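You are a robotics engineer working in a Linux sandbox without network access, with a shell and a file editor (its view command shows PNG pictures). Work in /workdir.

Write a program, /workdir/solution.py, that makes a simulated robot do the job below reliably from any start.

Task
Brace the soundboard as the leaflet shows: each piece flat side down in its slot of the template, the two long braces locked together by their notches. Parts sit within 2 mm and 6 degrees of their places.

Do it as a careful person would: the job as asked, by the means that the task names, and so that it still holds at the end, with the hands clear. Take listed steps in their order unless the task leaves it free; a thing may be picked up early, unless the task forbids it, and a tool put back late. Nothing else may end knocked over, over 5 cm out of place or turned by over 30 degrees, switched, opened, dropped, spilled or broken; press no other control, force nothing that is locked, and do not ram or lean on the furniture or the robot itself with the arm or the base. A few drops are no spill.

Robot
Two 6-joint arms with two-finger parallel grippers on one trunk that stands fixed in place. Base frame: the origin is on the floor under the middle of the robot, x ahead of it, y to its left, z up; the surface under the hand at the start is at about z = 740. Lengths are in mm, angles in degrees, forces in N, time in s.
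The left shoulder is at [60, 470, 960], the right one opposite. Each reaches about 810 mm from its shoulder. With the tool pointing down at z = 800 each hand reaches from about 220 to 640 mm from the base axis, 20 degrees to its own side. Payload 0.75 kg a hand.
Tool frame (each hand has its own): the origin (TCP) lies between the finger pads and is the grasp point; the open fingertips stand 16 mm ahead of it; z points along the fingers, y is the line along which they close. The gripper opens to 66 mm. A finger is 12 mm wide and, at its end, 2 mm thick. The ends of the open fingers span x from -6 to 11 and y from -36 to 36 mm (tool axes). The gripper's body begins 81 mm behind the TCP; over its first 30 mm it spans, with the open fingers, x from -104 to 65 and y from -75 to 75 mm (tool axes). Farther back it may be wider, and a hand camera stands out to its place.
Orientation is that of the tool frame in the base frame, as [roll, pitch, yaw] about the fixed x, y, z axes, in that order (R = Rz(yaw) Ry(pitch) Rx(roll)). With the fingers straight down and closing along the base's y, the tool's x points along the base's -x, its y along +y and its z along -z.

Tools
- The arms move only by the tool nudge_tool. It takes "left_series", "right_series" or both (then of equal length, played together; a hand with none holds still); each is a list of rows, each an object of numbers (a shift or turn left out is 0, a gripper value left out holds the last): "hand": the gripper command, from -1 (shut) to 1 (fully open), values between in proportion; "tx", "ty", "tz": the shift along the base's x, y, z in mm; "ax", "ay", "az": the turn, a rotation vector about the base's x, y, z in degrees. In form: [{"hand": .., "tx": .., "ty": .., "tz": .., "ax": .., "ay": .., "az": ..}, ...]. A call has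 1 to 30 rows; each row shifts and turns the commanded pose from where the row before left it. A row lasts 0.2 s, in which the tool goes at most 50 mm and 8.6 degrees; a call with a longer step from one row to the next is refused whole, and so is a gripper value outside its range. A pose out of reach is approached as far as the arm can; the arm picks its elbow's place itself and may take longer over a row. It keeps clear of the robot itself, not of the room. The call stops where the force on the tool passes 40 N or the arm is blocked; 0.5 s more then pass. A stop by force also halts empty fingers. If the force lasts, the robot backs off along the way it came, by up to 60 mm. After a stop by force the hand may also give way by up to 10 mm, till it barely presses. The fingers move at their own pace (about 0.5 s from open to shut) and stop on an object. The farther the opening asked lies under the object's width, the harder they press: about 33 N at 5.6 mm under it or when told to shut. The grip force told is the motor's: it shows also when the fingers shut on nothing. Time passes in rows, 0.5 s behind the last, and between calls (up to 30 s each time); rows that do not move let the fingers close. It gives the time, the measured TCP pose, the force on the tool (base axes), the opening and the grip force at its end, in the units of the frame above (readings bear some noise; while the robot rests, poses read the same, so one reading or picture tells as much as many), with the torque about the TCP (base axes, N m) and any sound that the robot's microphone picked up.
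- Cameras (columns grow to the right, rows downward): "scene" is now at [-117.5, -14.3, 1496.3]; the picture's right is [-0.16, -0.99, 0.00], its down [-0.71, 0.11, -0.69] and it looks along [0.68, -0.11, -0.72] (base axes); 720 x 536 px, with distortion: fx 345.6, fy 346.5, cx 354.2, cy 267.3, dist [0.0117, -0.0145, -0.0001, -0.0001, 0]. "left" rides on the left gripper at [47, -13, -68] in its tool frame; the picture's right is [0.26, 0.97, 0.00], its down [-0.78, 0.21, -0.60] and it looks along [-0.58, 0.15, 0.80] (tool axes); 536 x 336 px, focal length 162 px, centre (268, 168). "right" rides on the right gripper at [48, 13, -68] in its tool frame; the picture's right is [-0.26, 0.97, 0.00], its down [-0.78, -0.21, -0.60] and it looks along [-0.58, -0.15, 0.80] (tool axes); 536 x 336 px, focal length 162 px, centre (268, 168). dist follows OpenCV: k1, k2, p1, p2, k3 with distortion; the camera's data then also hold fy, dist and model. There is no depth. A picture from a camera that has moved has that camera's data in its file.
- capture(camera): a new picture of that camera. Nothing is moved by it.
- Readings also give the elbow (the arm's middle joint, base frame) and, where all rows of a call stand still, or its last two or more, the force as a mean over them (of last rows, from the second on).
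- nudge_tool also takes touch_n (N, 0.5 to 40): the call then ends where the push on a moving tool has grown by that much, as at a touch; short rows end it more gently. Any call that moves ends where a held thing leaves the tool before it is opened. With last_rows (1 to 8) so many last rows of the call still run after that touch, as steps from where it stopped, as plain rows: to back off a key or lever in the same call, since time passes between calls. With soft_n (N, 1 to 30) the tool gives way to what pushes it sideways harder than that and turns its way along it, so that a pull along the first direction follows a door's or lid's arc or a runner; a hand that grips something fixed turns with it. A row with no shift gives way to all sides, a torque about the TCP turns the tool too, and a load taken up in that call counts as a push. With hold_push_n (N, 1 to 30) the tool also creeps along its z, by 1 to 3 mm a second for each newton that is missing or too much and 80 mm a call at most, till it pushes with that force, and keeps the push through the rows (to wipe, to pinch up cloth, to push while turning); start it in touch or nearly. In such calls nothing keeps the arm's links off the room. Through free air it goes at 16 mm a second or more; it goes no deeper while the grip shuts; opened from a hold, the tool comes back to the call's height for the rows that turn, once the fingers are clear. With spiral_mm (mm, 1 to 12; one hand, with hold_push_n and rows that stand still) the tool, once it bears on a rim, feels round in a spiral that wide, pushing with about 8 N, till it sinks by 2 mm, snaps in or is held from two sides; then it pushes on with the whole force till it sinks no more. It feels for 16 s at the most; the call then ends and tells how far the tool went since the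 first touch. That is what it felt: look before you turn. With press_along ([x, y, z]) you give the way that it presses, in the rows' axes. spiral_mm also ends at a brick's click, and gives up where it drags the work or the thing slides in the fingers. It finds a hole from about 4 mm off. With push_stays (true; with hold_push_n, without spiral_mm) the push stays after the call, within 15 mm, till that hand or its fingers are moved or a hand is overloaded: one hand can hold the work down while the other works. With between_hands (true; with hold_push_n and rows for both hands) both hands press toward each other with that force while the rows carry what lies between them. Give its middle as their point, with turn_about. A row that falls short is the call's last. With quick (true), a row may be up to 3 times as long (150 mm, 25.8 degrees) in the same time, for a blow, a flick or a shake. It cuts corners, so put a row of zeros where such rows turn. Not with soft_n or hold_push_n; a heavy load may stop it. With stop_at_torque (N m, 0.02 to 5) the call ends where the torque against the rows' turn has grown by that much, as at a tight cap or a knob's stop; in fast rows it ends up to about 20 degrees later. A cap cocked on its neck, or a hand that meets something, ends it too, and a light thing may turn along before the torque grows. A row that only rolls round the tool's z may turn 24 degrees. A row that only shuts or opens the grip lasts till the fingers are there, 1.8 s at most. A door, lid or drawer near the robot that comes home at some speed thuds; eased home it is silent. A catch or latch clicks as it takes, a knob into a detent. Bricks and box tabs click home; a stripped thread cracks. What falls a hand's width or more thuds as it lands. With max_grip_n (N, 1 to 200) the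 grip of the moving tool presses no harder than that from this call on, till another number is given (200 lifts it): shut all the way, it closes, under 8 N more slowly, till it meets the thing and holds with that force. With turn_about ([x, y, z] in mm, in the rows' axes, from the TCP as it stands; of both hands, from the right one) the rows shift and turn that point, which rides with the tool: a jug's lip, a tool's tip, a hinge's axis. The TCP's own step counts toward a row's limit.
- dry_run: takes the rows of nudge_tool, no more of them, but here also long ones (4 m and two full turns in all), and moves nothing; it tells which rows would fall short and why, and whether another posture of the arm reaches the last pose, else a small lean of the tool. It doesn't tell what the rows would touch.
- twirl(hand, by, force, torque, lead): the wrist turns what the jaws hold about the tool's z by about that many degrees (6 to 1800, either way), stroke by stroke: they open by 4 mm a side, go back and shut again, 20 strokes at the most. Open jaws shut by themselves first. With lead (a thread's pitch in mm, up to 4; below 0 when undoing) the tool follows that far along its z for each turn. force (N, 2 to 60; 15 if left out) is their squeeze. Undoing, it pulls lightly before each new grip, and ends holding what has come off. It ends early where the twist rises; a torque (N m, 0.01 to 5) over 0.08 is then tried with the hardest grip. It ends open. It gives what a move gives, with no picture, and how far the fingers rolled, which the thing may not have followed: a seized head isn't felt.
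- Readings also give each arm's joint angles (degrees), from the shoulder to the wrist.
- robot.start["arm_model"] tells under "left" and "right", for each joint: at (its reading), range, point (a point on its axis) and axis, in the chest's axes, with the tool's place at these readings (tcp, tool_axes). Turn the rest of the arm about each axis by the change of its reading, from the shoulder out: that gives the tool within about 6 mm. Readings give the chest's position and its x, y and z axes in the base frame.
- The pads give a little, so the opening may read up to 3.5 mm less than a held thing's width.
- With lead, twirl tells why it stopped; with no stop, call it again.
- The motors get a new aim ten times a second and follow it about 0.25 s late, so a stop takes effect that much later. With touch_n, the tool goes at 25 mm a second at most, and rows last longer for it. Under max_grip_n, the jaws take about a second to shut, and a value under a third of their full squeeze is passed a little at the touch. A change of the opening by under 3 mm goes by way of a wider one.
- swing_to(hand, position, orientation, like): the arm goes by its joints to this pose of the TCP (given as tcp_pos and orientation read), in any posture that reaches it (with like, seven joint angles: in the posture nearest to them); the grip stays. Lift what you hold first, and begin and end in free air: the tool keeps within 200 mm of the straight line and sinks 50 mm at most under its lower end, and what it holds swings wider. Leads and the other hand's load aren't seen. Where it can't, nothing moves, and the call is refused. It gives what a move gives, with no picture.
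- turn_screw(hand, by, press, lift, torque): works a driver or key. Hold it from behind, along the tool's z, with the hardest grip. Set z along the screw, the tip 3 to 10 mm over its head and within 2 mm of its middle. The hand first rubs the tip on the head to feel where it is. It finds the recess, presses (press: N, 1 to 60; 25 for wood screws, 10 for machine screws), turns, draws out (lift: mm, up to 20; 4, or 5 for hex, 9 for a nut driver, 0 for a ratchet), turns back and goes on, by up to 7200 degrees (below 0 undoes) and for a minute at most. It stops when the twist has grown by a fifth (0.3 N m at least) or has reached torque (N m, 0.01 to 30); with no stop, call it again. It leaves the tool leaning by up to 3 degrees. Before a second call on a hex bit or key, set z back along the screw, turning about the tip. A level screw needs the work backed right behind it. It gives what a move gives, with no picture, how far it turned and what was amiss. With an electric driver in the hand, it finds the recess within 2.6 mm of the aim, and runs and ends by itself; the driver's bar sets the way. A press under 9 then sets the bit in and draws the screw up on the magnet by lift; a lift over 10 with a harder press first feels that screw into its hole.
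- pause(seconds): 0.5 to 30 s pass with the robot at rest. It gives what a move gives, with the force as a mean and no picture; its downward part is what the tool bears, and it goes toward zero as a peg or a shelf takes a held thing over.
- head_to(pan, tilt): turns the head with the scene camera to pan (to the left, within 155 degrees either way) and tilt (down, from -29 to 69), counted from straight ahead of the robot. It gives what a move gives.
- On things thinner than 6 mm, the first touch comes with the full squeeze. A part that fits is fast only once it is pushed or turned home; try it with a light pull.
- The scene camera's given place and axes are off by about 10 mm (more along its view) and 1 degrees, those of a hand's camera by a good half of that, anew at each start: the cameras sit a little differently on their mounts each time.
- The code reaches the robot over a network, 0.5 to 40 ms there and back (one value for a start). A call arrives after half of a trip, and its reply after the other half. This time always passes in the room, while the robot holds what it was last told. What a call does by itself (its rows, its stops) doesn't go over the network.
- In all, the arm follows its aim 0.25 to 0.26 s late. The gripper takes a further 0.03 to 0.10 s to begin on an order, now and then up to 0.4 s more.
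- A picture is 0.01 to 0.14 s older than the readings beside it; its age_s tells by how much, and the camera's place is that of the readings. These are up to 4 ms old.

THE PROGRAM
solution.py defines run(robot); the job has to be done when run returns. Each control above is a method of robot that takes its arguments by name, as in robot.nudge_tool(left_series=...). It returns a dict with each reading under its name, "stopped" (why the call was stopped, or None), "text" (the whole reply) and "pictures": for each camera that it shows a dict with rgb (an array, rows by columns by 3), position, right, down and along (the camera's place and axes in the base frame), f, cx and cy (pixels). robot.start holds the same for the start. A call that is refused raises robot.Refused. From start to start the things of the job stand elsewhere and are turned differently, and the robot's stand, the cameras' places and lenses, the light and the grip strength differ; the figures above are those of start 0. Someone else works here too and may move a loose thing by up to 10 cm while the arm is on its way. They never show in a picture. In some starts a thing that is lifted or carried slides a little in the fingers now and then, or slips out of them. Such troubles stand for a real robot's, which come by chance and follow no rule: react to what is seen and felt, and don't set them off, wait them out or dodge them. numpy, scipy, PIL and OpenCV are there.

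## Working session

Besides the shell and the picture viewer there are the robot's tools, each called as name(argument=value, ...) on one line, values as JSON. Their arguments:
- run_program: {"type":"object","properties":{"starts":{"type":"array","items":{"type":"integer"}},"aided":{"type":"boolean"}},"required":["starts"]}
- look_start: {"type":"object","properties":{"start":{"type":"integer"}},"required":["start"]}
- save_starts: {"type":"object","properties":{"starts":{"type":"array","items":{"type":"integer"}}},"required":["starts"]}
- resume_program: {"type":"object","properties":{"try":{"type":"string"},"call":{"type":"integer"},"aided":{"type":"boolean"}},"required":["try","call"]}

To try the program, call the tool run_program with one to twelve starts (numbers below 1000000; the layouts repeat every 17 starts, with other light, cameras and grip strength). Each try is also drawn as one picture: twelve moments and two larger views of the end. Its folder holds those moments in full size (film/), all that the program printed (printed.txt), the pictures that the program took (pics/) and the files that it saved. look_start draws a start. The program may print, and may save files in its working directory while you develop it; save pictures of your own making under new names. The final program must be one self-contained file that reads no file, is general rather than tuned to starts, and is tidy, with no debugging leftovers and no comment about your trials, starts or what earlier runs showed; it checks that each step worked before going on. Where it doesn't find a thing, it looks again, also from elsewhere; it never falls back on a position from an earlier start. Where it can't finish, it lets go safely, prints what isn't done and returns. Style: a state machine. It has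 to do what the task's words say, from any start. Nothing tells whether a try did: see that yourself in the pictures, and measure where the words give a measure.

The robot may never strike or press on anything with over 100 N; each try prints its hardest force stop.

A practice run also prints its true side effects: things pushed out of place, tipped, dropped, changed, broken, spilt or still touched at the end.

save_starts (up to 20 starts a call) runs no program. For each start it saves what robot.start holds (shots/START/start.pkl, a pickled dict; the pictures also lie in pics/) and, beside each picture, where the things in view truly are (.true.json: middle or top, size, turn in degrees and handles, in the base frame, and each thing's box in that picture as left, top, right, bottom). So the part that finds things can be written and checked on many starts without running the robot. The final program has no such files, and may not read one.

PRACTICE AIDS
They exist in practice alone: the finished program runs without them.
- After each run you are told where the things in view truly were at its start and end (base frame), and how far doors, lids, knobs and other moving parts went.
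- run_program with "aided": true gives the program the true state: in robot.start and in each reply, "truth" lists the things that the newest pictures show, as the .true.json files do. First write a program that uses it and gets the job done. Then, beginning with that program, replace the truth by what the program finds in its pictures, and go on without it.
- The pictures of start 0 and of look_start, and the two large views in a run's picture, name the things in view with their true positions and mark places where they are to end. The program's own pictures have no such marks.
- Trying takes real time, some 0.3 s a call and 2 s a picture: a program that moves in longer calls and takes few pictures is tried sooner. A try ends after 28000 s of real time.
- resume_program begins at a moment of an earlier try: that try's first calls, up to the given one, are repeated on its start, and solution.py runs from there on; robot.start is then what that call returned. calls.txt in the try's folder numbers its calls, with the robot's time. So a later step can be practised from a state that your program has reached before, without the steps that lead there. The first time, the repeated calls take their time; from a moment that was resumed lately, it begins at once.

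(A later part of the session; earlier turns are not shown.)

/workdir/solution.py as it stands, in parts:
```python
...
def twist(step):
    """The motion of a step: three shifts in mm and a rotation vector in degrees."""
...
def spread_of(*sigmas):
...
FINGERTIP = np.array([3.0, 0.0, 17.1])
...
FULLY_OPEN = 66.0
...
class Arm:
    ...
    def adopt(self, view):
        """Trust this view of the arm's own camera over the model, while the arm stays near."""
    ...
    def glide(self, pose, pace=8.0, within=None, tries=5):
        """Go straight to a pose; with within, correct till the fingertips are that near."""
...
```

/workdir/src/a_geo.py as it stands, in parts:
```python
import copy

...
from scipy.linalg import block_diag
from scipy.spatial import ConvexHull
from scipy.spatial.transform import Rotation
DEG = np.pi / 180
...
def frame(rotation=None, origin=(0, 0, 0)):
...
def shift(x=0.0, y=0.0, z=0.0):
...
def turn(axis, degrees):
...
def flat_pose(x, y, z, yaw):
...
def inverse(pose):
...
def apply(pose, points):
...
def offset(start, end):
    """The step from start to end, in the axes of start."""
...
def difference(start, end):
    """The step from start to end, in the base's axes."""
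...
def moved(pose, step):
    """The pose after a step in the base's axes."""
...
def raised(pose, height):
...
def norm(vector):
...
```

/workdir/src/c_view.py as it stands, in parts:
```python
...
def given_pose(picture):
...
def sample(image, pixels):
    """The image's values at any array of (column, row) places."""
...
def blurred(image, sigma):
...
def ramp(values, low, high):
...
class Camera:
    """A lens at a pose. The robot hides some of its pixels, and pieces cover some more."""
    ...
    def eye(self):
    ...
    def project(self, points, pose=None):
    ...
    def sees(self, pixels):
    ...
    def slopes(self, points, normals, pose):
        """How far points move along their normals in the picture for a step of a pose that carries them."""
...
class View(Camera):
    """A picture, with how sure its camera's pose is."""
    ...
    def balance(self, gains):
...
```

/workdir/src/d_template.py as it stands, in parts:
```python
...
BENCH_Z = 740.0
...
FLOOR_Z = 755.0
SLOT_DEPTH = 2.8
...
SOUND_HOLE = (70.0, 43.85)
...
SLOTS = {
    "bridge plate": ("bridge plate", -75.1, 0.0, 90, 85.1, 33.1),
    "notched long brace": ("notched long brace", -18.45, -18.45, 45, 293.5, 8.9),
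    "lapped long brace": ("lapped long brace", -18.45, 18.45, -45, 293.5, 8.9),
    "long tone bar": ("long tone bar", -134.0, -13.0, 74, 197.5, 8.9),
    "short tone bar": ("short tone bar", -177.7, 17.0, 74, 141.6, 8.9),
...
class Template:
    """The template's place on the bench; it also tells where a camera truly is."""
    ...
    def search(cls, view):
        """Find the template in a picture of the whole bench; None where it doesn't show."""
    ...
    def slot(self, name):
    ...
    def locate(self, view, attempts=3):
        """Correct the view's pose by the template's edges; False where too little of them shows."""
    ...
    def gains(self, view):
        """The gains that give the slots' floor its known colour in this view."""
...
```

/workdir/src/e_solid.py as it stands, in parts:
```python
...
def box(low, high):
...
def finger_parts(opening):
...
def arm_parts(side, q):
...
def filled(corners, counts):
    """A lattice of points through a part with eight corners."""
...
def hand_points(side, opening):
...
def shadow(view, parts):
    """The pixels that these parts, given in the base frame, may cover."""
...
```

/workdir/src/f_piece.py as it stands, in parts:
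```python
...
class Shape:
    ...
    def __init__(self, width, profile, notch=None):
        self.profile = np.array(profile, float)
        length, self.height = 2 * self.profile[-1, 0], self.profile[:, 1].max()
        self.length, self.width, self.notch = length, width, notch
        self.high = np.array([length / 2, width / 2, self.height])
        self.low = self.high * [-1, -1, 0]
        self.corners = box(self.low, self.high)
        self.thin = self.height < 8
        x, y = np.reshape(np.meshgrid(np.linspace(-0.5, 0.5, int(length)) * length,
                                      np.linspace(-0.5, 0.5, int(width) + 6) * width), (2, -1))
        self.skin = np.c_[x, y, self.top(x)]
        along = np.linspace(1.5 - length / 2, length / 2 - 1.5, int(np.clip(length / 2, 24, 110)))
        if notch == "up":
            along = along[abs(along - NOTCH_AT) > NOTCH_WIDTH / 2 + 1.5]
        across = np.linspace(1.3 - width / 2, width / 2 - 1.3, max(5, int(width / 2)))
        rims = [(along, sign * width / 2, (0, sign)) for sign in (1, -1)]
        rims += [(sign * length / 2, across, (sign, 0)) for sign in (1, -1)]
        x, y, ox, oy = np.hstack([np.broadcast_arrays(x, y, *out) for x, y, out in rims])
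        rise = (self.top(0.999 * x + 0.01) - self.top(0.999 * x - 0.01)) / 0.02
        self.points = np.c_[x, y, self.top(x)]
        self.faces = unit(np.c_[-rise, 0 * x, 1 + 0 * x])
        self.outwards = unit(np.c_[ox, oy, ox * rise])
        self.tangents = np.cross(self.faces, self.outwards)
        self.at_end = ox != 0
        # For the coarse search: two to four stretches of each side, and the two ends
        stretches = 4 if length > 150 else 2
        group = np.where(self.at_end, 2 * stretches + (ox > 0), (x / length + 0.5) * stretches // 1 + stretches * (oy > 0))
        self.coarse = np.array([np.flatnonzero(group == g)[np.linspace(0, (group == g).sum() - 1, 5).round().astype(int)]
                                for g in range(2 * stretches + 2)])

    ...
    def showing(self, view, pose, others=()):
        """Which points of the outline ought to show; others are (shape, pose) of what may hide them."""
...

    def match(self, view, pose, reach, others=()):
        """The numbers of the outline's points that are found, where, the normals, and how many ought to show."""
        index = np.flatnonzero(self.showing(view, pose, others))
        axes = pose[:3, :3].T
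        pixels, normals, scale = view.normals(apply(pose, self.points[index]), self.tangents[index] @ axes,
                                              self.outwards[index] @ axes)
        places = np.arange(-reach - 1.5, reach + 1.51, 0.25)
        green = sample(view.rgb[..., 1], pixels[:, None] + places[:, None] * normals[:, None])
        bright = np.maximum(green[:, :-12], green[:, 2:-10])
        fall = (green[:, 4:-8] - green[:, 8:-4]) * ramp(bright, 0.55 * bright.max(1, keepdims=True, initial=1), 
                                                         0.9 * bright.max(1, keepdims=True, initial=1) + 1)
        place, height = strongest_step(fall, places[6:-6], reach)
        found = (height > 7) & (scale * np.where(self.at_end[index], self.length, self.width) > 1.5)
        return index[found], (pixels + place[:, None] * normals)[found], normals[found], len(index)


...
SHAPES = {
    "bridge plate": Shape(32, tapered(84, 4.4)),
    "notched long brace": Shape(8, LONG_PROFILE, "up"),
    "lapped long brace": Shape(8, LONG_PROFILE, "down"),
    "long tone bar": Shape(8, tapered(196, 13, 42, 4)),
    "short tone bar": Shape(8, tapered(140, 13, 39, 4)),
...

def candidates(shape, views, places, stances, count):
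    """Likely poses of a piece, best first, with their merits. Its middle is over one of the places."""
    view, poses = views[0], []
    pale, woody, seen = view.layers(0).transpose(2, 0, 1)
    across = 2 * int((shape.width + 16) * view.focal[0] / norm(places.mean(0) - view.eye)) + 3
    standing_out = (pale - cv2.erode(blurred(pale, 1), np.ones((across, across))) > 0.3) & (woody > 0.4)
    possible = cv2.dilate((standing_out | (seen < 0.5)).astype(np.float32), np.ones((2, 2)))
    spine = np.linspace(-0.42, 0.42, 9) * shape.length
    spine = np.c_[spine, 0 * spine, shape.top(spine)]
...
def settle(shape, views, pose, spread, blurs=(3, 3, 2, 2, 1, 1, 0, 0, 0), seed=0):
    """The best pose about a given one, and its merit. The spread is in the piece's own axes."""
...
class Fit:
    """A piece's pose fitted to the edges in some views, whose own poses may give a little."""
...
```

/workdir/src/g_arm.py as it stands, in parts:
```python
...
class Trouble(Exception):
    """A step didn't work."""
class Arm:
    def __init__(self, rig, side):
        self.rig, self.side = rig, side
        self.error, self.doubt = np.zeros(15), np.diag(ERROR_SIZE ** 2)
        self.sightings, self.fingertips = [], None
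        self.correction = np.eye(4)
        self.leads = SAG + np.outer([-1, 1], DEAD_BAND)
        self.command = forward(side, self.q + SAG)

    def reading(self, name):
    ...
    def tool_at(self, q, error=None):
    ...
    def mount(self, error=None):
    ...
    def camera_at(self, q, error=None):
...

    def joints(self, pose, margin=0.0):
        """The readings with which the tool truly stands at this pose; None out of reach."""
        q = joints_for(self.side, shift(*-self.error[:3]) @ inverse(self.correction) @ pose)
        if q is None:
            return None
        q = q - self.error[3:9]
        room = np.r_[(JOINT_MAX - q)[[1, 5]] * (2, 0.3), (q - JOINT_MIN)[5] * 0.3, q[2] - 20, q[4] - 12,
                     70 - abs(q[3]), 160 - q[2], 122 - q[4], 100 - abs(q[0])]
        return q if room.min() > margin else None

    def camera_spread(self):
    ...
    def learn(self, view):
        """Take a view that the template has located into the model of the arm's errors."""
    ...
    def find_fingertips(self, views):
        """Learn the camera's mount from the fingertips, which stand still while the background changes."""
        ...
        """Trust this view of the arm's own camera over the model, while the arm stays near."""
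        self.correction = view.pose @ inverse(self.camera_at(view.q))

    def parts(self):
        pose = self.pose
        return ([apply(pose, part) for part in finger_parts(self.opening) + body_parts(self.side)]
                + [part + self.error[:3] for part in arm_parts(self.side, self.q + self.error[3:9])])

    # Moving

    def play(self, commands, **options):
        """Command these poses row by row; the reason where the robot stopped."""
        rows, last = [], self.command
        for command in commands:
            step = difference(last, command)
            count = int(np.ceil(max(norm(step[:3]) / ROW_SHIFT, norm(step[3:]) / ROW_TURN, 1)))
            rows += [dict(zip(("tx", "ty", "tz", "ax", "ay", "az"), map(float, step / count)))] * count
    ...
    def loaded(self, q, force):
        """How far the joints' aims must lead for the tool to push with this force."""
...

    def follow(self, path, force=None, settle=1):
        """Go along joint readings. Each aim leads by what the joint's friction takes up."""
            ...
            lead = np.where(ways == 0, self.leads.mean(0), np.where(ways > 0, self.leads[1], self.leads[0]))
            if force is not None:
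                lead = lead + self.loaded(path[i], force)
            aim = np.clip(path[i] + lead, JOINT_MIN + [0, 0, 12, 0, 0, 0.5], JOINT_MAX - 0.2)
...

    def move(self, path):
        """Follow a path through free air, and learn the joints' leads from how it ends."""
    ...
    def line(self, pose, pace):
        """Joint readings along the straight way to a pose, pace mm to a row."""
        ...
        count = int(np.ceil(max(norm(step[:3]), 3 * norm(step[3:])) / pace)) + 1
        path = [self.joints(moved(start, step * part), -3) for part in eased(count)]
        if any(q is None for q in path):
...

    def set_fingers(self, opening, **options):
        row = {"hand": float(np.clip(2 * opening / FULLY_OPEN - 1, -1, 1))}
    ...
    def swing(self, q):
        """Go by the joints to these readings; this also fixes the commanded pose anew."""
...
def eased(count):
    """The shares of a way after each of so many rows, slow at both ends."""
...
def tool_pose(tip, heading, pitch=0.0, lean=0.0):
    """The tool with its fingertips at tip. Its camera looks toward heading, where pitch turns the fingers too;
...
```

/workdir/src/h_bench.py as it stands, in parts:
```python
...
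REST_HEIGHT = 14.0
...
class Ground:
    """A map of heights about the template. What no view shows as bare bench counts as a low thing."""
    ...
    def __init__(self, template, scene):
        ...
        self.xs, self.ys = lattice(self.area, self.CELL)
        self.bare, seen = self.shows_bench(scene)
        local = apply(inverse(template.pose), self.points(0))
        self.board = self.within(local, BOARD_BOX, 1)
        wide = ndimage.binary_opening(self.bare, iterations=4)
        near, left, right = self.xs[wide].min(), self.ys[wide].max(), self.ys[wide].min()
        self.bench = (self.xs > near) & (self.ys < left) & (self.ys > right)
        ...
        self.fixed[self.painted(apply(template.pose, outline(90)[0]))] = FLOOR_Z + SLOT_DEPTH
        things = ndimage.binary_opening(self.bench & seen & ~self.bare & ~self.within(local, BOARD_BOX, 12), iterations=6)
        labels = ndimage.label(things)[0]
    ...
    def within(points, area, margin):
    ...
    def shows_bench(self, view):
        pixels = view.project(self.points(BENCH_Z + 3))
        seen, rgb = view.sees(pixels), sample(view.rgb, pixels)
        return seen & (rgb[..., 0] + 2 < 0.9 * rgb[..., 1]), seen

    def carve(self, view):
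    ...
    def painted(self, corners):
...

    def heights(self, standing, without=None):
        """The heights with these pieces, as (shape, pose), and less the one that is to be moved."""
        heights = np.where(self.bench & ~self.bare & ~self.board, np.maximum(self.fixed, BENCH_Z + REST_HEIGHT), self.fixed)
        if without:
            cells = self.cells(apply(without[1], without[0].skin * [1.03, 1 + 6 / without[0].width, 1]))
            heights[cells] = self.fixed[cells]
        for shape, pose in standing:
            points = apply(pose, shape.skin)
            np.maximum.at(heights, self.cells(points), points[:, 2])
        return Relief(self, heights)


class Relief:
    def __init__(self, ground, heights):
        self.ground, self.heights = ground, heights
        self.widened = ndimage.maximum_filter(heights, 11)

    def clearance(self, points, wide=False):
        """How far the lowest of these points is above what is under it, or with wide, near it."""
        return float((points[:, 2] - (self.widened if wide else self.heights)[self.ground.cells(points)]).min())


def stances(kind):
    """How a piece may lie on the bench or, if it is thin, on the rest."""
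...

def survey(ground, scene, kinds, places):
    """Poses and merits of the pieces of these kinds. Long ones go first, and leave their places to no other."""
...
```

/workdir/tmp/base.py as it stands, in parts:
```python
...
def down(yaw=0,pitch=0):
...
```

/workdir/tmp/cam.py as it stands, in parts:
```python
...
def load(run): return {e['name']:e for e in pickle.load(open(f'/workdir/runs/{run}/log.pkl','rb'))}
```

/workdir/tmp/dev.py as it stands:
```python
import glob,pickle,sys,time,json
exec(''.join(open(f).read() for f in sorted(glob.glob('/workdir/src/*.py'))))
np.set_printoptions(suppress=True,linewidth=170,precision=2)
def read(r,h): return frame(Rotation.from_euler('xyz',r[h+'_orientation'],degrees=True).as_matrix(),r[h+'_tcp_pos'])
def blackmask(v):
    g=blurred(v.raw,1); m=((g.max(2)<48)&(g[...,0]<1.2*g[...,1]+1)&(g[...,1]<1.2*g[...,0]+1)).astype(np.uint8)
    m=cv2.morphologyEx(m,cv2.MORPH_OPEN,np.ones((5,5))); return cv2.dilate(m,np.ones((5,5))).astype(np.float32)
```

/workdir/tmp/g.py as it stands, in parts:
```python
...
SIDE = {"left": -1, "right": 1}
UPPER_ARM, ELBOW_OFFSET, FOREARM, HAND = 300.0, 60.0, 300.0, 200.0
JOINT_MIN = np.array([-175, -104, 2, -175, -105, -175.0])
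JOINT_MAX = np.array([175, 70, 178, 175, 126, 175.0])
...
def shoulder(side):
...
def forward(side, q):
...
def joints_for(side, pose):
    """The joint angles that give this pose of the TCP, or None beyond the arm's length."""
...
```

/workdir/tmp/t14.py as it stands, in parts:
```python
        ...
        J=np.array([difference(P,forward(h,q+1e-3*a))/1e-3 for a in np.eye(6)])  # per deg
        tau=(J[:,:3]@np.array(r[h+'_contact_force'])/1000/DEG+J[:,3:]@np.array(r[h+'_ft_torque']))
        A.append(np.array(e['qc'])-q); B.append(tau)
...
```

```bash
cd /workdir; python - <<'EOF'
import re
p='src/g_arm.py'; s=open(p).read()
s=s.replace('''        self.correction = np.eye(4)
        self.leads =''','''        self.correction = np.eye(4)
        self.load = self.hold = None
        self.leads =''')
s=s.replace('''    def joints(self, pose, margin=0.0):
        """The readings with which the tool truly stands at this pose; None out of reach."""
        q = joints_for(self.side, shift(*-self.error[:3]) @ inverse(self.correction) @ pose)
        if q is None:
            return None
        q = q - self.error[3:9]
        room = np.r_[(JOINT_MAX - q)[[1, 5]] * (2, 0.3), (q - JOINT_MIN)[5] * 0.3, q[2] - 20, q[4] - 12,
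                     70 - abs(q[3]), 160 - q[2], 122 - q[4], 100 - abs(q[0])]
        return q if room.min() > margin else None
''','''    def solve(self, pose):
        """The readings with which the tool truly stands at this pose, and the room that this leaves the joints."""
        q = joints_for(self.side, shift(*-self.error[:3]) @ inverse(self.correction) @ pose)
        if q is None:
            return None, -np.inf
        q = q - self.error[3:9]
        return q, min(2 * (JOINT_MAX[1] - q[1]), 0.5 * (JOINT_MAX[5] - 8 - abs(q[5])), 100 - abs(q[0]),
                      q[2] - 20, 160 - q[2], 75 - abs(q[3]), q[4] - 12, 122 - q[4])

    def joints(self, pose, margin=0.0):
        q, room = self.solve(pose)
        return q if room > margin else None

    def lifted(self, q, height):
        """The readings with the tool that much higher; a stretched arm draws in for it."""
        pose = forward(self.side, q)
        wrist = pose[:3, 3] - HAND * pose[:3, 2] - shoulder(self.side)
        reach = max(norm(wrist), 585.0)
        inward = min(1.0, np.sqrt(max(reach ** 2 - (wrist[2] + height) ** 2, 0)) / norm(wrist[:2])) - 1
        return joints_for(self.side, shift(*inward * wrist[:2], height) @ pose)
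''')
s=s.replace('''    # Moving
''','''    def points(self):
        """Points all over the hand and its load, in the tool's frame."""
        points = hand_points(self.side, self.opening)
        return np.vstack([points, apply(self.hold, self.load.shape.bulk)]) if self.load else points

    # Moving
''')
s=s.replace('''    def follow(self, path, force=None, settle=1):''','''    def follow(self, path, forces=None, settle=1):''')
s=s.replace('''            if force is not None:
                lead = lead + self.loaded(path[i], force)''','''            if forces is not None:
                lead = lead + self.loaded(path[i], forces[i - 1])''')
s=s.replace('''    def set_fingers(''','''    def press(self, stations):
        """Go through stations of (pose, force, rows) in touch with the work, pushing with those forces."""
        pose, force, path, forces = self.pose, np.zeros(3), [], []
        for next_pose, next_force, rows in stations:
            for part in np.arange(1, rows + 1) / rows:
                path.append(self.joints(moved(pose, part * difference(pose, next_pose)), -6))
                forces.append(force + part * (next_force - force))
            pose, force = next_pose, np.asarray(next_force, float)
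        if any(q is None for q in path):
            raise Trouble(f"the {self.side} arm can't reach there")
        self.follow(path, forces)

    def relax(self):
        """Stop pushing: friction keeps the joints where they are."""
        self.follow([self.q] * 2, settle=0)

    def set_fingers(''')
s=s.replace("self.joints(moved(start, step * part), -3)","self.joints(moved(start, step * part), -6)")
open(p,'w').write(s)

p='src/f_piece.py'; s=open(p).read()
s=s.replace('''        self.corners = box(self.low, self.high)
''','''        self.corners = box(self.low, self.high)
        self.bulk = filled(self.corners, (int(length / 6), 3, 2))
''')
s=s.replace('''        bright = np.maximum(green[:, :-12], green[:, 2:-10])
        fall = (green[:, 4:-8] - green[:, 8:-4]) * ramp(bright, 0.55 * bright.max(1, keepdims=True, initial=1), 
                                                         0.9 * bright.max(1, keepdims=True, initial=1) + 1)
''','''        bright = np.maximum(green[:, :-12], green[:, 2:-10])
        brightest = bright.max(1, keepdims=True, initial=1)
        fall = (green[:, 4:-8] - green[:, 8:-4]) * ramp(bright / brightest, 0.55, 0.9)
''')
s=s.replace('''def candidates(''','''class Piece:
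    """A piece, where it was last seen, and the slot that it has been put in."""

    def __init__(self, kind, pose):
        self.kind, self.pose, self.slot = kind, pose, None

    @property
    def shape(self):
        return SHAPES[self.kind]


def candidates(''')
s=s.replace('''    def match(self, view, pose, reach, others=()):''','''    def doubt(self, camera, pose, spread):
        """How unsure the places of the piece's corners would be, in mm, after one more view."""
        index = np.flatnonzero(self.showing(camera, pose))
        points, axes = apply(pose, self.points[index]), pose[:3, :3].T
        normals = camera.normals(points, self.tangents[index] @ axes, self.outwards[index] @ axes)[1]
        slope = camera.slopes(points, normals, pose)
        scatter = np.linalg.inv(slope.T @ slope / 1.5 ** 2 + np.linalg.inv(spread))
        return norm(np.sqrt(np.diag(scatter)) * np.r_[1, 1, 1, DEG * self.high[[1, 0, 0]]])

    def match(self, view, pose, reach, others=()):''')
open(p,'w').write(s)

p='src/h_bench.py'; s=open(p).read()
s=s.replace('''        self.bare, seen = self.shows_bench(scene)
        local = apply(inverse(template.pose), self.points(0))
''','''        local = apply(inverse(template.pose), self.points(0))
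        self.bare = self.within(local, (-550, 550, -150, 150), 0) & (abs(local[..., 0]) > 290)
        self.bare, seen = self.shows_bench(scene)
''')
s=s.replace('''        pixels = view.project(self.points(BENCH_Z + 3))
        seen, rgb = view.sees(pixels), sample(view.rgb, pixels)
        return seen & (rgb[..., 0] + 2 < 0.9 * rgb[..., 1]), seen
''','''        """Which cells have the colour of those that are taken for bare, and which cells show at all."""
        pixels = view.project(self.points(BENCH_Z + 1))
        seen, rgb = view.sees(pixels), sample(blurred(view.raw, 0.8), pixels)
        warmth = (rgb[..., 0] + 1) / (rgb[..., 1] + 1)
        known = warmth[seen & self.bare]
        return seen & (warmth < (1.16 * np.percentile(known, 30) if len(known) > 200 else 0)), seen
''')
s=s.replace('''        things = ndimage''','''        self.slots = np.any([self.painted(apply(template.slot(name), np.array(
            [[-1, -1, 0], [1, -1, 0], [1, 1, 0], [-1, 1, 0]]) * [length / 2, width / 2, 0]))
            for name, (*_, length, width) in SLOTS.items()], 0)
        self.slots |= np.hypot(local[..., 0] - SOUND_HOLE[0], local[..., 1]) < SOUND_HOLE[1] + 2
        things = ndimage''')
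s=s.replace('''    def heights(self, standing, without=None):
        """The heights with these pieces, as (shape, pose), and less the one that is to be moved."""
        heights = np.where(self.bench & ~self.bare & ~self.board, np.maximum(self.fixed, BENCH_Z + REST_HEIGHT), self.fixed)
        if without:
            cells = self.cells(apply(without[1], without[0].skin * [1.03, 1 + 6 / without[0].width, 1]))
            heights[cells] = self.fixed[cells]
        for shape, pose in standing:
            points = apply(pose, shape.skin)
            np.maximum.at(heights, self.cells(points), points[:, 2])
        return Relief(self, heights)


class Relief:
    def __init__(self, ground, heights):
        self.ground, self.heights = ground, heights
        self.widened = ndimage.maximum_filter(heights, 11)

    def clearance(self, points, wide=False):
        """How far the lowest of these points is above what is under it, or with wide, near it."""
        return float((points[:, 2] - (self.widened if wide else self.heights)[self.ground.cells(points)]).min())
''','''    def cluttered(self):
        return self.bench & ~self.bare & ~self.board & ~ndimage.binary_dilation(self.upright, iterations=3)

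    def places(self):
        """Where the middle of a loose piece may be on the bench."""
        return self.points(BENCH_Z)[ndimage.binary_dilation(self.cluttered(), iterations=2) & self.bench]


class Relief:
    """The heights of what is known, and of what may be there, with these pieces standing about."""

    def __init__(self, ground, pieces):
        self.ground, self.known = ground, ground.fixed.copy()
        for piece in pieces:
            points = apply(piece.pose, piece.shape.skin)
            np.maximum.at(self.known, ground.cells(points), points[:, 2])
        self.likely = np.maximum(self.known, BENCH_Z + REST_HEIGHT * ground.cluttered())
        self.near = ndimage.maximum_filter(self.likely, 11)

    def over(self, heights, points):
        """How far each point is above these heights."""
        return points[:, 2] - heights[self.ground.cells(points)]
''')
s=s[:s.index('def survey(')]+'''def survey(scene, kinds, places):
    """The pieces of these kinds that show in the scene. Long ones go first, and leave their places to no other."""
    found = []
    for kind in sorted(set(kinds), key=lambda kind: (kind == "bridge plate", -SHAPES[kind].length, kind)):
        shape, wanted = SHAPES[kind], kinds.count(kind)
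        for pose, merit in candidates(shape, [scene], places, stances(kind)[:2], wanted + 2) if len(places) else []:
            if wanted and merit > 0.45 and (abs(apply(inverse(pose), places)[:, :2]) < 4).all(1).any():
                found.append(Piece(kind, pose))
                places = beside(found[-1], places)
                wanted -= 1
    return found


def beside(piece, places):
    return places[(abs(apply(inverse(piece.pose), places)[:, :2]) > piece.shape.high[:2] + 7).any(1)]


'''
open(p,'w').write(s)
p='src/a_geo.py'; s=open(p).read()
s=s.replace("from scipy.spatial import ConvexHull","from scipy.spatial import ConvexHull, cKDTree")
open(p,'w').write(s)
EOF
cat > src/i_rig.py <<'EOF'
# ----------------------------------------------------------------------------
# The robot as a whole: looking, and finding a way through the air
# ----------------------------------------------------------------------------

TRAVEL_GAP = 20.0
HANDS_APART = 28.0
# Views from which an arm's errors are learnt: bearing from the template, radius, height, heading, pitch, lean
LESSONS = ((0, 560, 900, 0, 10, 0), (-12, 620, 860, 0, 25, 0), (10, 540, 840, -60, 0, -10),
           (-10, 540, 840, 60, 0, 10), (0, 660, 830, 0, 35, 0), (0, 470, 900, 0, 15, 15), (0, 570, 830, 140, 0, 0))


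class Rig:
    def __init__(self, robot):
        self.robot, self.reading = robot, robot.start
        self.arms = [Arm(self, side) for side in SIDE]
        self.template = self.ground = self.scene = None
        self.pieces = []

    def call(self, name, **arguments):
        """Use one of the robot's controls; what it says where it stopped early."""
        try:
            self.reading = getattr(self.robot, name)(**arguments)
        except self.robot.Refused as refusal:
            raise Trouble(f"{name} was refused: {refusal}")
        return self.reading["stopped"] and self.reading["text"]

    def other(self, arm):
        return self.arms[arm is self.arms[0]]

    def standing(self, without=None):
        held = [arm.load for arm in self.arms]
        return [piece for piece in self.pieces if piece is not without and piece not in held]

    def relief(self, without=None):
        return Relief(self.ground, self.standing(without))

    # Looking

    def look_over_bench(self):
        """A picture of the whole bench with the arms out of the way; False where the template doesn't show."""
        for arm in self.arms:
            self.park(arm)
        picture = self.robot.capture(camera="scene")["pictures"]["scene"]
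        if self.template:
            scene = View("scene", picture, self.scene.pose, self.scene.spread, self.gains)
        else:
            scene = View("scene", picture, given_pose(picture), None)
            self.template = Template.search(scene)
            if not self.template:
                return False
            self.gains = self.template.gains(scene)
            scene.balance(self.gains)
        scene.hidden = shadow(scene, self.arms[0].parts() + self.arms[1].parts())
        self.scene, self.ground = scene, Ground(self.template, scene)
        return True

    def blind_spots(self, camera, arm, tool, opening):
        return shadow(camera, [apply(tool, part) for part in finger_parts(opening)] + self.other(arm).parts())

    def look(self, arm):
        """A view of a hand's camera, set right by the template where that shows."""
        picture = self.robot.capture(camera=arm.side)["pictures"][arm.side]
        view = View(arm.side, picture, arm.camera_at(arm.q), arm.camera_spread())
        view.q = arm.q
        view.hidden = self.blind_spots(view, arm, arm.tool_at(arm.q), arm.opening)
        view.covered = shadow(view, [apply(piece.pose, piece.shape.corners) for piece in self.standing()]
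                              + [apply(each.pose @ each.hold, each.load.shape.corners) for each in self.arms if each.load])
        if self.template.locate(view, 3 if len(arm.sightings) < 4 else 1):
            arm.learn(view)
        self.ground.carve(view)
        return view

    def calibrate(self, arm):
        foot = shoulder(arm.side) * [1, 1, 0]
        toward = np.arctan2(*(self.template.pose[:3, 3] - foot)[1::-1]) / DEG
        views = []
        for bearing, radius, height, heading, pitch, lean in LESSONS:
            tip = foot + apply(turn("z", toward + bearing), [radius, 0, height])
            path = self.route(arm, tool_pose(tip, toward + heading * SIDE[arm.side], pitch, lean), self.relief(), 30)
            if path:
                arm.move(path)
                views.append(self.look(arm))
        if len(arm.sightings) < 3:
            raise Trouble(f"the {arm.side} hand's camera doesn't find the template")
        arm.find_fingertips(views)

    def view_of(self, arm, shape, pose, spread, avoid=()):
        """Look at a piece from where this tells most about it, but not from near the eyes to avoid."""
        relief, points, choices = self.relief(), arm.points(), []
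        middle, foot = apply(pose, shape.high * [0, 0, 0.6]), shoulder(arm.side)
        for heading in np.arctan2(*(middle - foot)[1::-1]) / DEG + np.arange(-120, 121, 24):
            for pitch, aside in ((0, 20), (15, 25), (30, 20), (30, 36)):
                for distance in np.array([0, 40, 90, 150]) + max(100, 0.45 * shape.length):
                    tool = tool_pose((0, 0, 0), heading, pitch)
                    sight = (tool @ turn("y", -aside))[:3, 2]
                    tool = shift(*middle - distance * sight - (tool @ arm.mount())[:3, 3]) @ tool
                    camera = Camera(self.robot.start["pictures"][arm.side], tool @ arm.mount())
                    if (arm.joints(tool, 2) is not None and relief.over(relief.near, apply(tool, points)).min() > 8
                            and all(norm(camera.eye - eye) > 50 for eye in avoid)
                            and self.apart(arm, apply(tool, points))):
                        camera.hidden = self.blind_spots(camera, arm, tool, arm.opening)
                        choices.append((shape.doubt(camera, pose, spread), tool))
                        break
        for _, tool in sorted(choices, key=lambda choice: choice[0]):
            path = self.route(arm, tool, relief, 8)
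            if path:
                arm.move(path)
                return self.look(arm)
        return None

    # Moving

    def apart(self, arm, points):
        """Whether these points keep clear of the other arm."""
        other = self.other(arm)
        solid = np.vstack([apply(other.pose, other.points())] + [filled(part, (12, 4, 4)) for part in other.parts()[-2:]])
        return cKDTree(solid).query(points[::2], distance_upper_bound=HANDS_APART)[0].min() >= HANDS_APART

    def route(self, arm, pose, relief, least=-np.inf):
        """Joint readings that lead up, across and down to a pose; None where there is no way."""
        arm.correction = np.eye(4)
        start, goal, points = arm.q, arm.joints(pose, -4), arm.points()
        if goal is None or relief.over(relief.near, apply(pose, points)).min() < least:
            return None
        for drawn_in in (0, 25, 50):
            shares = np.r_[0, eased(int((abs(goal - start).max() + drawn_in) / 4) + 3)][:, None]
            across = start + shares * (goal - start) + drawn_in * np.sin(np.pi * shares) * [0, -0.8, 1, 0, -0.2, 0]
            lifts = [TRAVEL_GAP - relief.over(relief.near, apply(arm.tool_at(q), points)).min() for q in across]
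            lifts = ndimage.uniform_filter1d(ndimage.maximum_filter1d(np.maximum(lifts, 0), 5), 5)
            if lifts.max() > 250:
                continue
            path = ([arm.lifted(start, lifts[0] * part) for part in eased(int(lifts[0] / 9 + 1.9))]
                    + [arm.lifted(q, lift) for q, lift in zip(across, lifts)]
                    + [arm.lifted(goal, lifts[-1] * (1 - part)) for part in eased(int(lifts[-1] / 7 + 1.9))])
            if all(q is not None for q in path) and self.apart(arm, np.vstack(
                    [np.r_[apply(arm.tool_at(q), points[::5]), filled(arm_parts(arm.side, q)[0], (8, 3, 3))]
                     for q in path[len(path) // 4::2]])):
                return path
        return None

    def travel(self, arm, pose):
        path = self.route(arm, pose, self.relief())
        if not path:
            raise Trouble(f"the {arm.side} arm finds no way")
        arm.move(path)

    def park(self, arm):
        pose = tool_pose((270, -455 * SIDE[arm.side], 1030), 0)
        if not self.ground:
            arm.swing(arm.joints(pose))
        elif norm(arm.pose[:3, 3] - pose[:3, 3]) > 50:
            self.travel(arm, pose)


EOF
cat > src/j_plan.py <<'EOF'
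# ----------------------------------------------------------------------------
# Choosing a hand and a grip. What one grip can't carry to its slot is set down
# on the way, where either hand can take it again.
# ----------------------------------------------------------------------------

TAKING_GAP, LEAVING_GAP = 13.0, 5.0


def tip_height(shape):
    return 1.2 if shape.thin else 5.5


class Grip:
    """How a hand holds a piece: the tool's pose in the piece's frame."""

    def __init__(self, arm, shape, along, heading, pitch):
        self.arm, self.shape, self.along, self.heading, self.pitch = arm, shape, along, heading, pitch
        self.tip = np.array([along, 0, tip_height(shape) + 5 * abs(np.sin(pitch * DEG))])
        self.pose = tool_pose(self.tip, heading, pitch)
        self.cost = ((pitch - 8) / 28) ** 2 + (along / (0.2 * shape.length)) ** 2

    def askew(self, skew, lean):
        """The tool's pose for taking the piece askew; the closing fingers bring it into line."""
        return shift(*self.tip) @ turn("z", skew) @ turn("x", lean) @ shift(*-self.tip) @ self.pose


def tipped(shape, lean=0.0, pitch=0.0):
    """A piece tipped onto the edge or the corner that the two turns bring down."""
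    corner = np.array([np.sign(pitch) * shape.length / 2, -np.sign(lean) * shape.width / 2, 0])
    return shift(*corner) @ turn("x", lean) @ turn("y", pitch) @ shift(*-corner)


class Planner:
    """Finds the cheapest next move of a piece toward one of the slots."""

    def __init__(self, rig, piece, slots, shunned):
        self.rig, self.piece, self.shunned = rig, piece, shunned
        self.relief, shape = rig.relief(piece), piece.shape
        alongs = (-40, -20, 0) if shape.notch else (0,) if shape.length < 60 else np.array([-2, -1, 0, 1, 2]) * 12
        self.grips = [Grip(arm, shape, along, heading, pitch) for arm in rig.arms for along in alongs
                      for heading in (0, 180) for pitch in (-24, -12, 0, 10, 20, 28, 35, 41)]
        self.hands = {(arm, gap): hand_points(arm.side, shape.width + gap)
                      for arm in rig.arms for gap in (LEAVING_GAP, TAKING_GAP, TAKING_GAP + 6)}
        self.goals = [(name, rig.template.slot(name) @ turn("z", yaw))
                      for name in slots for yaw in ((0,) if shape.notch else (0, 180))]

    def awkwardness(self, arm, tool, gap):
        room = arm.solve(tool)[1]
        if room < 1:
            return np.inf
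        points, relief = apply(tool, self.hands[arm, gap]), self.relief
        if relief.over(relief.known, points).min() < -0.5 or relief.over(relief.near, points[FINGER_POINTS:]).min() < 9:
            return np.inf
        wider = apply(tool, self.hands[arm, TAKING_GAP + 6][:FINGER_POINTS])
        crowded = (relief.over(relief.likely, points) < -0.5).sum() + 0.5 * (relief.over(relief.likely, wider) < -0.5).sum()
        return 6 / room + 0.02 * crowded

    def taking(self, grip, pose, square=False):
        """The least cost of taking the piece at a pose, and the tool's pose for it in the piece's frame."""
        ways = [(0, 0)] if square or grip.shape.length > 60 else [(skew, lean) for skew in (0, -15, 15, -30, 30)
                                                                  for lean in (0, -10, 10, -18, 18, -25, 25)]
        best = np.inf, None
        for cost, skew, lean in sorted(((skew / 20) ** 2 + (lean / 10) ** 2, skew, lean) for skew, lean in ways):
            if cost < best[0]:
                tool = grip.askew(skew, lean)
                best = min(best, (cost + self.awkwardness(grip.arm, pose @ tool, TAKING_GAP), tool), key=first)
        return best

    def inserting(self, grip):
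        """The least cost of putting the piece in a slot, the slot's name, the goal, and the lean that it takes."""
        best = np.inf, None, None, 0
        for lean in (0, -8, 8, -14, 14, -20, 20, -26, 26) if grip.shape.length < 60 else (0,):
            for name, goal in self.goals:
                cost = (lean / 7) ** 2
                if cost < best[0]:
                    tool = raised(goal, SLOT_DEPTH * grip.shape.thin) @ tipped(grip.shape, lean) @ grip.pose
                    best = min(best, (cost + self.awkwardness(grip.arm, tool, LEAVING_GAP), name, goal, lean), key=first)
        return best

    def resting_places(self):
        """Poses on the bench before the board, or on the template, where the piece would lie flat."""
        shape, ground = self.piece.shape, self.rig.ground
        for x in range(-200, 121, 40):
            for y in (-190, -120, -90, -60):
                for yaw in range(0, 360 if shape.notch else 180, 45):
                    pose = self.rig.template.pose @ flat_pose(x, y, 0, yaw)
                    cells = ground.cells(apply(pose, shape.bulk * (1 + 5 / shape.high)))
                    heights = self.relief.likely[cells] - SLOT_DEPTH * ground.slots[cells]
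                    top = heights.max()
                    if (top in (BENCH_Z, FLOOR_Z + SLOT_DEPTH) and ground.bench[cells].all()
                            and (heights == top).mean() > (0.75 if shape.thin else 0.99)):
                        yield raised(pose, top - FLOOR_Z)

    def best(self):
        """The move to make, or None."""
        takes = [(grip, *self.taking(grip, self.piece.pose)) for grip in self.grips]
        takes = [(grip, cost + grip.cost + 3 * self.shunned.count((grip.arm, grip.along)), tool)
                 for grip, cost, tool in takes if cost < np.inf]
        ends = {grip: self.inserting(grip) for grip in self.grips}
        moves = [(cost + ends[grip][0], Move(grip, tool, *ends[grip][1:])) for grip, cost, tool in takes]
        if min(map(first, moves), default=np.inf) > RELAY_COST:
            onward = [grip for grip in self.grips if ends[grip][0] < np.inf]
            for place in self.resting_places():
                rest = min((grip.cost + ends[grip][0] + self.taking(grip, place, True)[0] for grip in onward), default=np.inf)
                if rest < np.inf:
                    moves += [(RELAY_COST + rest + cost + self.awkwardness(grip.arm, place @ grip.pose, LEAVING_GAP),
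                               Move(grip, tool, None, place, 0)) for grip, cost, tool in takes]
        self.cost, move = min(moves, key=first, default=(np.inf, None))
        return move if self.cost < np.inf else None


RELAY_COST = 3.0
FINGER_POINTS = 408
Move = namedtuple("Move", "grip taking slot goal lean")


def first(entries):
    return entries[0]


EOF
sed -i 's/^import copy$/import copy\nfrom collections import namedtuple/' src/a_geo.py
cat > tmp/t18.py <<'EOF'
from dev import *
TP=pickle.load(open('TP.pkl','rb'))
class R: pass
for s in (list(map(int,sys.argv[1:])) or range(17)):
    r=R(); r.start=st=pickle.load(open(f'../shots/{s}/start.pkl','rb')); rig=Rig(r)
    pic=st['pictures']['scene']; v=View('scene',pic,given_pose(pic),None); rig.template=T=Template.search(v)
    v.hidden=shadow(v,rig.arms[0].parts()+rig.arms[1].parts())
    rig.ground=G=Ground(T,v); G.bare|=(G.xs<T.pose[0,3]-168)|(G.ys>T.pose[1,3]+262)
    tr=json.load(open(f'../shots/{s}/pics/000_scene.true.json'))['things']
    rig.pieces=[Piece(t['name'],flat_pose(*t['centre'][:2],t['centre'][2]-t['size'][2]/2,t['yaw'])) for t in tr if t['name'] in SHAPES]
    for p in rig.pieces: p.pose[2,3]=max(p.pose[2,3],740)
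    print('start',s,T.pose[:2,3].round(),'front',round(G.xs[G.bench].min()-T.pose[0,3]))
    for name,(kind,*_) in SLOTS.items():
        out=[]; t0=time.time()
        for leg in range(3):
            ps=[p for p in rig.pieces if p.kind==kind and not p.slot]
            if not ps: break
            p=ps[0] if leg==0 else p
            pl=Planner(rig,p,[name],[]); m=pl.best()
            if not m: out.append('NONE'); break
            g=m.grip; sk=offset(g.pose,m.taking)[3:]
            out.append('%s a%d h%d p%d sk%d%s c%.1f'%(g.arm.side[0],g.along,g.heading,g.pitch,norm(sk),(' lean%d'%m.lean if m.lean else '') if m.slot else ' ->'+str((inverse(T.pose)@m.goal)[:2,3].round()),pl.cost))
            p.pose=m.goal
            if m.slot: p.slot=name; break
        print('   %-24s'%name,' | '.join(out),'%.1fs'%(time.time()-t0))
EOF
cd tmp; python t18.py 0 6 14 1
```

```text
start 0 [ 505. -125.] front -212
   bridge plate             r a-12 h0 p10 sk0 c2.3 0.1s
   notched long brace       l a-40 h0 p28 sk0 c1.9 0.1s
   lapped long brace        l a0 h180 p0 sk0 ->[-160. -190.] c4.3 | r a0 h180 p10 sk0 c0.4 0.3s
   long tone bar            l a-12 h0 p10 sk0 c1.0 0.1s
   short tone bar           l a-12 h0 p10 sk0 c1.0 0.1s
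   far lower finger brace   r a0 h0 p-24 sk31 lean-8 c7.7 0.2s
   near lower finger brace  r a0 h0 p10 sk0 c1.0 0.1s
   far upper finger brace   r a0 h180 p10 sk0 c1.7 0.1s
   near upper finger brace  r a0 h0 p10 sk0 c1.6 0.1s
   flat neck brace          r a0 h0 p0 sk0 c0.5 0.1s
   thick cross bar          r a0 h0 p0 sk0 c1.8 0.1s
start 6 [554. -21.] front -210
   bridge plate             r a0 h0 p-12 sk0 ->[ -0. -60.] c6.2 | l a0 h0 p28 sk0 c1.4 0.5s
   notched long brace       l a-20 h0 p20 sk0 c1.1 0.0s
   lapped long brace        l a0 h0 p0 sk0 ->[-120. -190.] c4.9 | r a0 h180 p35 sk0 c1.5 0.2s
   long tone bar            l a0 h0 p10 sk0 c0.5 0.1s
   short tone bar           l a0 h0 p10 sk0 c0.4 0.1s
   far lower finger brace   NONE 0.1s
   near lower finger brace  r a0 h180 p20 sk18 c2.8 0.1s
   far upper finger brace   r a0 h0 p20 sk0 lean-8 c3.2 0.2s
   near upper finger brace  r a0 h180 p10 sk0 c2.3 0.1s
   flat neck brace          r a0 h0 p10 sk0 c0.5 0.1s
   thick cross bar          r a0 h180 p10 sk0 c1.7 0.1s
start 14 [563. -72.] front -208
   bridge plate             r a-24 h0 p41 sk0 c4.9 0.3s
   notched long brace       l a-40 h0 p28 sk0 c1.8 0.0s
   lapped long brace        l a0 h0 p10 sk0 ->[-120. -190.] c4.4 | r a0 h180 p28 sk0 c1.0 0.2s
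   long tone bar            l a0 h0 p20 sk0 c0.9 0.1s
   short tone bar           l a0 h0 p20 sk0 c0.7 0.1s
   far lower finger brace   r a0 h0 p20 sk15 lean26 c20.7 0.2s
   near lower finger brace  r a0 h0 p10 sk0 c2.9 0.1s
   far upper finger brace   r a0 h180 p28 sk0 c4.1 0.2s
   near upper finger brace  r a0 h0 p10 sk0 c2.8 0.1s
   flat neck brace          r a0 h0 p0 sk0 c0.5 0.1s
   thick cross bar          r a0 h0 p10 sk0 c1.7 0.1s
start 1 [ 450. -166.] front -206
   bridge plate             r a0 h0 p0 sk0 c0.6 0.1s
   notched long brace       l a-40 h0 p28 sk0 c1.8 0.1s
   lapped long brace        l a0 h0 p10 sk0 ->[-120. -190.] c3.7 | r a0 h180 p0 sk0 c0.4 0.4s
   long tone bar            l a0 h0 p20 sk0 c0.6 0.1s
   short tone bar           l a0 h0 p10 sk0 c1.1 0.1s
   far lower finger brace   r a0 h0 p10 sk0 c1.1 0.1s
   near lower finger brace  r a0 h0 p0 sk0 c1.6 0.1s
   far upper finger brace   r a0 h0 p28 sk18 c3.8 0.2s
   near upper finger brace  r a0 h180 p10 sk0 c1.5 0.1s
   flat neck brace          r a0 h0 p0 sk0 c0.6 0.1s
   thick cross bar          r a0 h180 p0 sk0 c1.6 0.1s
```

```bash
cd /workdir; cat > src/k_skill.py <<'EOF'
# ----------------------------------------------------------------------------
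# Handling a piece
# ----------------------------------------------------------------------------

LYING = spread_of(4, 4, 0.7, 1, 0.3, 4)
IN_HAND = spread_of(3, 0.4, 1.5, 1.5, 3, 0.5)
DOWN = np.array([0, 0, -1.0])


class Lost(Trouble):
    """A piece isn't where it was thought to be."""


def neighbours(rig, piece):
    return [(other.shape, other.pose) for other in rig.standing(piece) if norm((other.pose - piece.pose)[:3, 3]) < 300]


def measure(rig, piece, views, expected, spread):
    """The piece's pose by these views, searched for about the expected one."""
    shape, others = piece.shape, neighbours(rig, piece)
    fit = Fit(shape, views, expected, expected, spread, others)
    for seed in range(2):
        if fit.share > 0.75 and min(map(len, fit.hits)) > 0.5 * min(fit.shown):
            break
        start = settle(shape, views, expected, spread * (1 + 2 * seed), seed=seed)[0]
        fit = max(fit, Fit(shape, views, start, expected, spread, others), key=lambda each: each.share)
    if fit.share < 0.45:
        raise Lost(f"the {piece.kind} doesn't show where it should be")
    return fit


def take(rig, piece, move):
    arm, shape = move.grip.arm, piece.shape
    arm.set_fingers(FULLY_OPEN)
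    views = [rig.view_of(arm, shape, piece.pose, LYING)]
    piece.pose = measure(rig, piece, views, piece.pose, LYING).pose
    rig.travel(arm, raised(piece.pose @ move.taking, 30))
    views.append(rig.look(arm))
    fit = measure(rig, piece, views, piece.pose, LYING)
    arm.adopt(fit.views[-1])
    piece.pose = fit.pose
    tool = piece.pose @ move.taking
    arm.set_fingers(shape.width + TAKING_GAP)
    arm.glide(raised(tool, 16), within=1.2)
    arm.glide(tool, pace=4, within=1.0, tries=3)
    arm.relax()
    arm.set_fingers(0)
    if abs(arm.opening - shape.width + 1.5) > 3:
        raise Lost(f"the fingers missed the {piece.kind}")
    arm.load, arm.hold = piece, held_square(arm, piece, move)
    arm.glide(raised(arm.pose, 15), pace=4)


def held_square(arm, piece, move):
    """The piece's pose in the tool's frame, once the fingers have brought it into line."""
    seen = offset(move.taking, inverse(piece.pose) @ arm.pose)
    return inverse(move.grip.pose @ twist(seen * [1, 0, 1, 0, 1, 0]))


def inspect(rig, arm, watch):
    """Measure how the piece lies in the hand: by the hand's camera and, with watch, by the other hand's too."""
    piece = arm.load
    own = rig.look(arm)
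    expected = piece.pose = own.pose @ inverse(arm.mount()) @ arm.hold
    fit = measure(rig, piece, [own], expected, IN_HAND)
    if watch:
        arm.adopt(own)
        view = rig.view_of(rig.other(arm), piece.shape, fit.pose, fit.spread)
        if view:
            fit = measure(rig, piece, [own, view], expected, IN_HAND)
    arm.adopt(fit.views[0])
    piece.pose, arm.hold = fit.pose, inverse(arm.pose) @ fit.pose
    return fit


def insert(rig, move):
    """Dip a corner of the piece into the slot, push it into the slot's corner, and lay the piece flat."""
    arm, goal = move.grip.arm, move.goal
    shape = arm.load.shape
    dip = np.arctan(1.3 / (shape.width - 1.6)) / DEG
    tilt = 5.0 if shape.thin else 2 / shape.length / DEG

    def tool(lean, pitch, inward=0.0, height=0.0):
        at = shift(-np.sign(pitch) * inward, np.sign(lean) * inward, height)
        return goal @ at @ tipped(shape, lean, pitch) @ inverse(arm.hold)

    leans = [np.sign(move.lean) * max(dip, abs(move.lean))] if move.lean else [dip, -dip]
    lean, pitch = max(((lean, pitch) for lean in leans for pitch in (tilt, -tilt)),
                      key=lambda way: arm.solve(tool(*way))[1])
    rig.travel(arm, tool(lean, pitch, 2, SLOT_DEPTH + 7))
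    inspect(rig, arm, True)
    arm.glide(tool(lean, pitch, 2, SLOT_DEPTH + 3), pace=3, within=0.9)
    along, across = np.sign(pitch) * goal[:3, 0], -np.sign(lean) * goal[:3, 1]
    arm.press([(tool(lean, pitch, 2, SLOT_DEPTH - 1.3), 1.5 * DOWN, 6)])
    debug("touch", rig, arm, goal)
    arm.press([(tool(lean, pitch, 2, SLOT_DEPTH - 1.3), 1.5 * DOWN, 1),
               (tool(lean, pitch, 1, SLOT_DEPTH - 1.3), 1.5 * DOWN + 2.5 * along, 6)])
    debug("along", rig, arm, goal)
    arm.press([(tool(lean, pitch, 1, SLOT_DEPTH - 1.3), 1.5 * DOWN + 2.5 * along, 1),
               (tool(lean, pitch, 0, 0), 1.5 * DOWN + 1 * along + 2.5 * across, 6)])
    debug("across", rig, arm, goal)
    arm.press([(tool(lean, pitch, 0, 0), 1.5 * DOWN + 1 * along + 2.5 * across, 1),
               (tool(move.lean, 0, 0, 0), 3 * DOWN + 0.5 * along + 1 * across, 8), (tool(move.lean, 0, 0, 0), 3 * DOWN, 3)])
    debug("level", rig, arm, goal)
    arm.relax()
    debug("relax", rig, arm, goal)
    let_go(rig, arm)


def let_go(rig, arm):
    piece = arm.load
    piece.pose = arm.pose @ arm.hold
    arm.set_fingers(piece.shape.width + LEAVING_GAP)
    arm.load = None
    arm.glide(raised(arm.pose, 22), pace=3)
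    arm.set_fingers(FULLY_OPEN)


EOF
cat > tmp/dbg.py <<'EOF'


import pickle, time
np.set_printoptions(precision=2, suppress=True, linewidth=220)
LOG = []; CALLS = []
def debug(tag, rig, arm, goal):
    print("  %-8s" % tag, offset(goal, arm.pose @ arm.hold), "F", np.array(arm.reading("contact_force")), "open", arm.opening)
_call = Rig.call
def call(self, name, **kw):
    r = _call(self, name, **kw)
    if r: print("STOP", name, r[:300])
    CALLS.append(dict(name=name, reading={k: v for k, v in self.reading.items() if k not in ("pictures", "text")}))
    return r
Rig.call = call
_play = Arm.play
def play(self, commands, **kw):
    r = _play(self, commands, **kw)
    CALLS[-1].update(side=self.side, aim=joints_for(self.side, self.command), q=self.q)
    return r
Arm.play = play
_measure = measure
NPIC = [0]
def draw(fit, tag):
    ims = []
    for v in fit.views:
        k = 3; px = v.project(apply(fit.pose, fit.shape.points)); c = np.clip(np.median(px, 0), [110, 70], v.size - [110, 70]).astype(int)
        if fit.shape.length > 100: k = 1.25; im = v.raw; o = np.zeros(2)
        else: im = v.raw[c[1] - 70:c[1] + 70, c[0] - 110:c[0] + 110]; o = c - [110, 70]
        im = cv2.resize(np.uint8(im[..., ::-1]), None, fx=k, fy=k, interpolation=cv2.INTER_CUBIC)
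        for p in (px - o) * k: cv2.circle(im, (int(p[0]), int(p[1])), 0, (255, 0, 0), -1)
        im = cv2.resize(im, (660, 420)); cv2.putText(im, "%s %s %.2f" % (tag, v.name, fit.share), (3, 16), 0, .5, (0, 255, 255), 1); ims.append(im)
    NPIC[0] += 1; cv2.imwrite("fit%03d.jpg" % NPIC[0], np.hstack(ims))
def measure(rig, piece, views, expected, spread):
    LOG.append(dict(kind=piece.kind, expected=expected, spread=spread, others=[(o.kind, o.pose) for o in rig.standing(piece)], T=rig.template.pose,
                    views=[dict(name=v.name, raw=np.uint8(v.raw), pose=v.pose, spread=v.spread, hidden=v.hidden > 0, located=v.located, f=v.focal[0], c=v.centre) for v in views]))
    fit = _measure(rig, piece, views, expected, spread)
    draw(fit, piece.kind)
    print("  fit%03d" % NPIC[0], piece.kind, offset(expected, fit.pose), "sd", np.sqrt(np.diag(fit.spread)), "hits", [len(h) for h in fit.hits], fit.shown, "strain %.0f" % fit.strain, [int(v.located) for v in views])
    return fit
def save():
    pickle.dump(LOG, open("log.pkl", "wb")); pickle.dump(CALLS, open("calls.pkl", "wb"))
EOF
cat > tmp/exp2.py <<'EOF'
def run(robot):
    try: body(robot)
    finally: save()
def body(robot):
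    rig = Rig(robot)
    rig.look_over_bench()
    rig.pieces = survey(rig.scene, [x[0] for x in SLOTS.values()], rig.ground.places())
    print([p.kind for p in rig.pieces])
    for arm in rig.arms:
        rig.calibrate(arm); rig.park(arm); print(arm.side, len(arm.sightings), arm.error)
    # stiffness: press on the template
    arm = rig.arms[0]; arm.set_fingers(0)
    tip = apply(rig.template.pose, [-200, -70, SLOT_DEPTH]); tool = tool_pose(tip, -50, 10)
    rig.travel(arm, raised(tool, 12)); v = rig.look(arm); arm.adopt(v)
    for f in ((0, 0, -1), (0, 0, -2), (0, 0, -4), (0, 0, -8), (2, 0, -8), (-2, 0, -8), (0, 2, -8), (0, -2, -8), (0, 0, -2)):
        arm.press([(tool, np.array(f, float), 1), (tool, np.array(f, float), 4)])
        print(f, difference(tool @ shift(*FINGERTIP), arm.pose @ shift(*FINGERTIP)), arm.reading("contact_force"), arm.reading("ft_torque"))
    arm.glide(raised(tool, 20)); arm.set_fingers(66)
    for name in ("short tone bar", "long tone bar", "thick cross bar"):
        piece = [p for p in rig.pieces if p.kind == SLOTS[name][0]][0]
        move = Planner(rig, piece, [name], []).best(); g = move.grip
        print(name, g.arm.side, g.along, g.heading, g.pitch, move.slot, move.lean)
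        try:
            take(rig, piece, move)
            insert(rig, move)
            piece.pose = move.goal; rig.template.filled.add(name)
            fit = measure(rig, piece, [rig.look(g.arm), rig.look(rig.other(g.arm))], move.goal, spread_of(2, 2, 2, 5, 2, 2))
        except Trouble as t:
            print("TROUBLE", t)
            if g.arm.load: break
        for a in (rig.other(g.arm), g.arm): rig.park(a)
EOF
cat src/*.py tmp/dbg.py tmp/exp2.py > solution.py; python -c "import solution"
```

```text
(no output)
```

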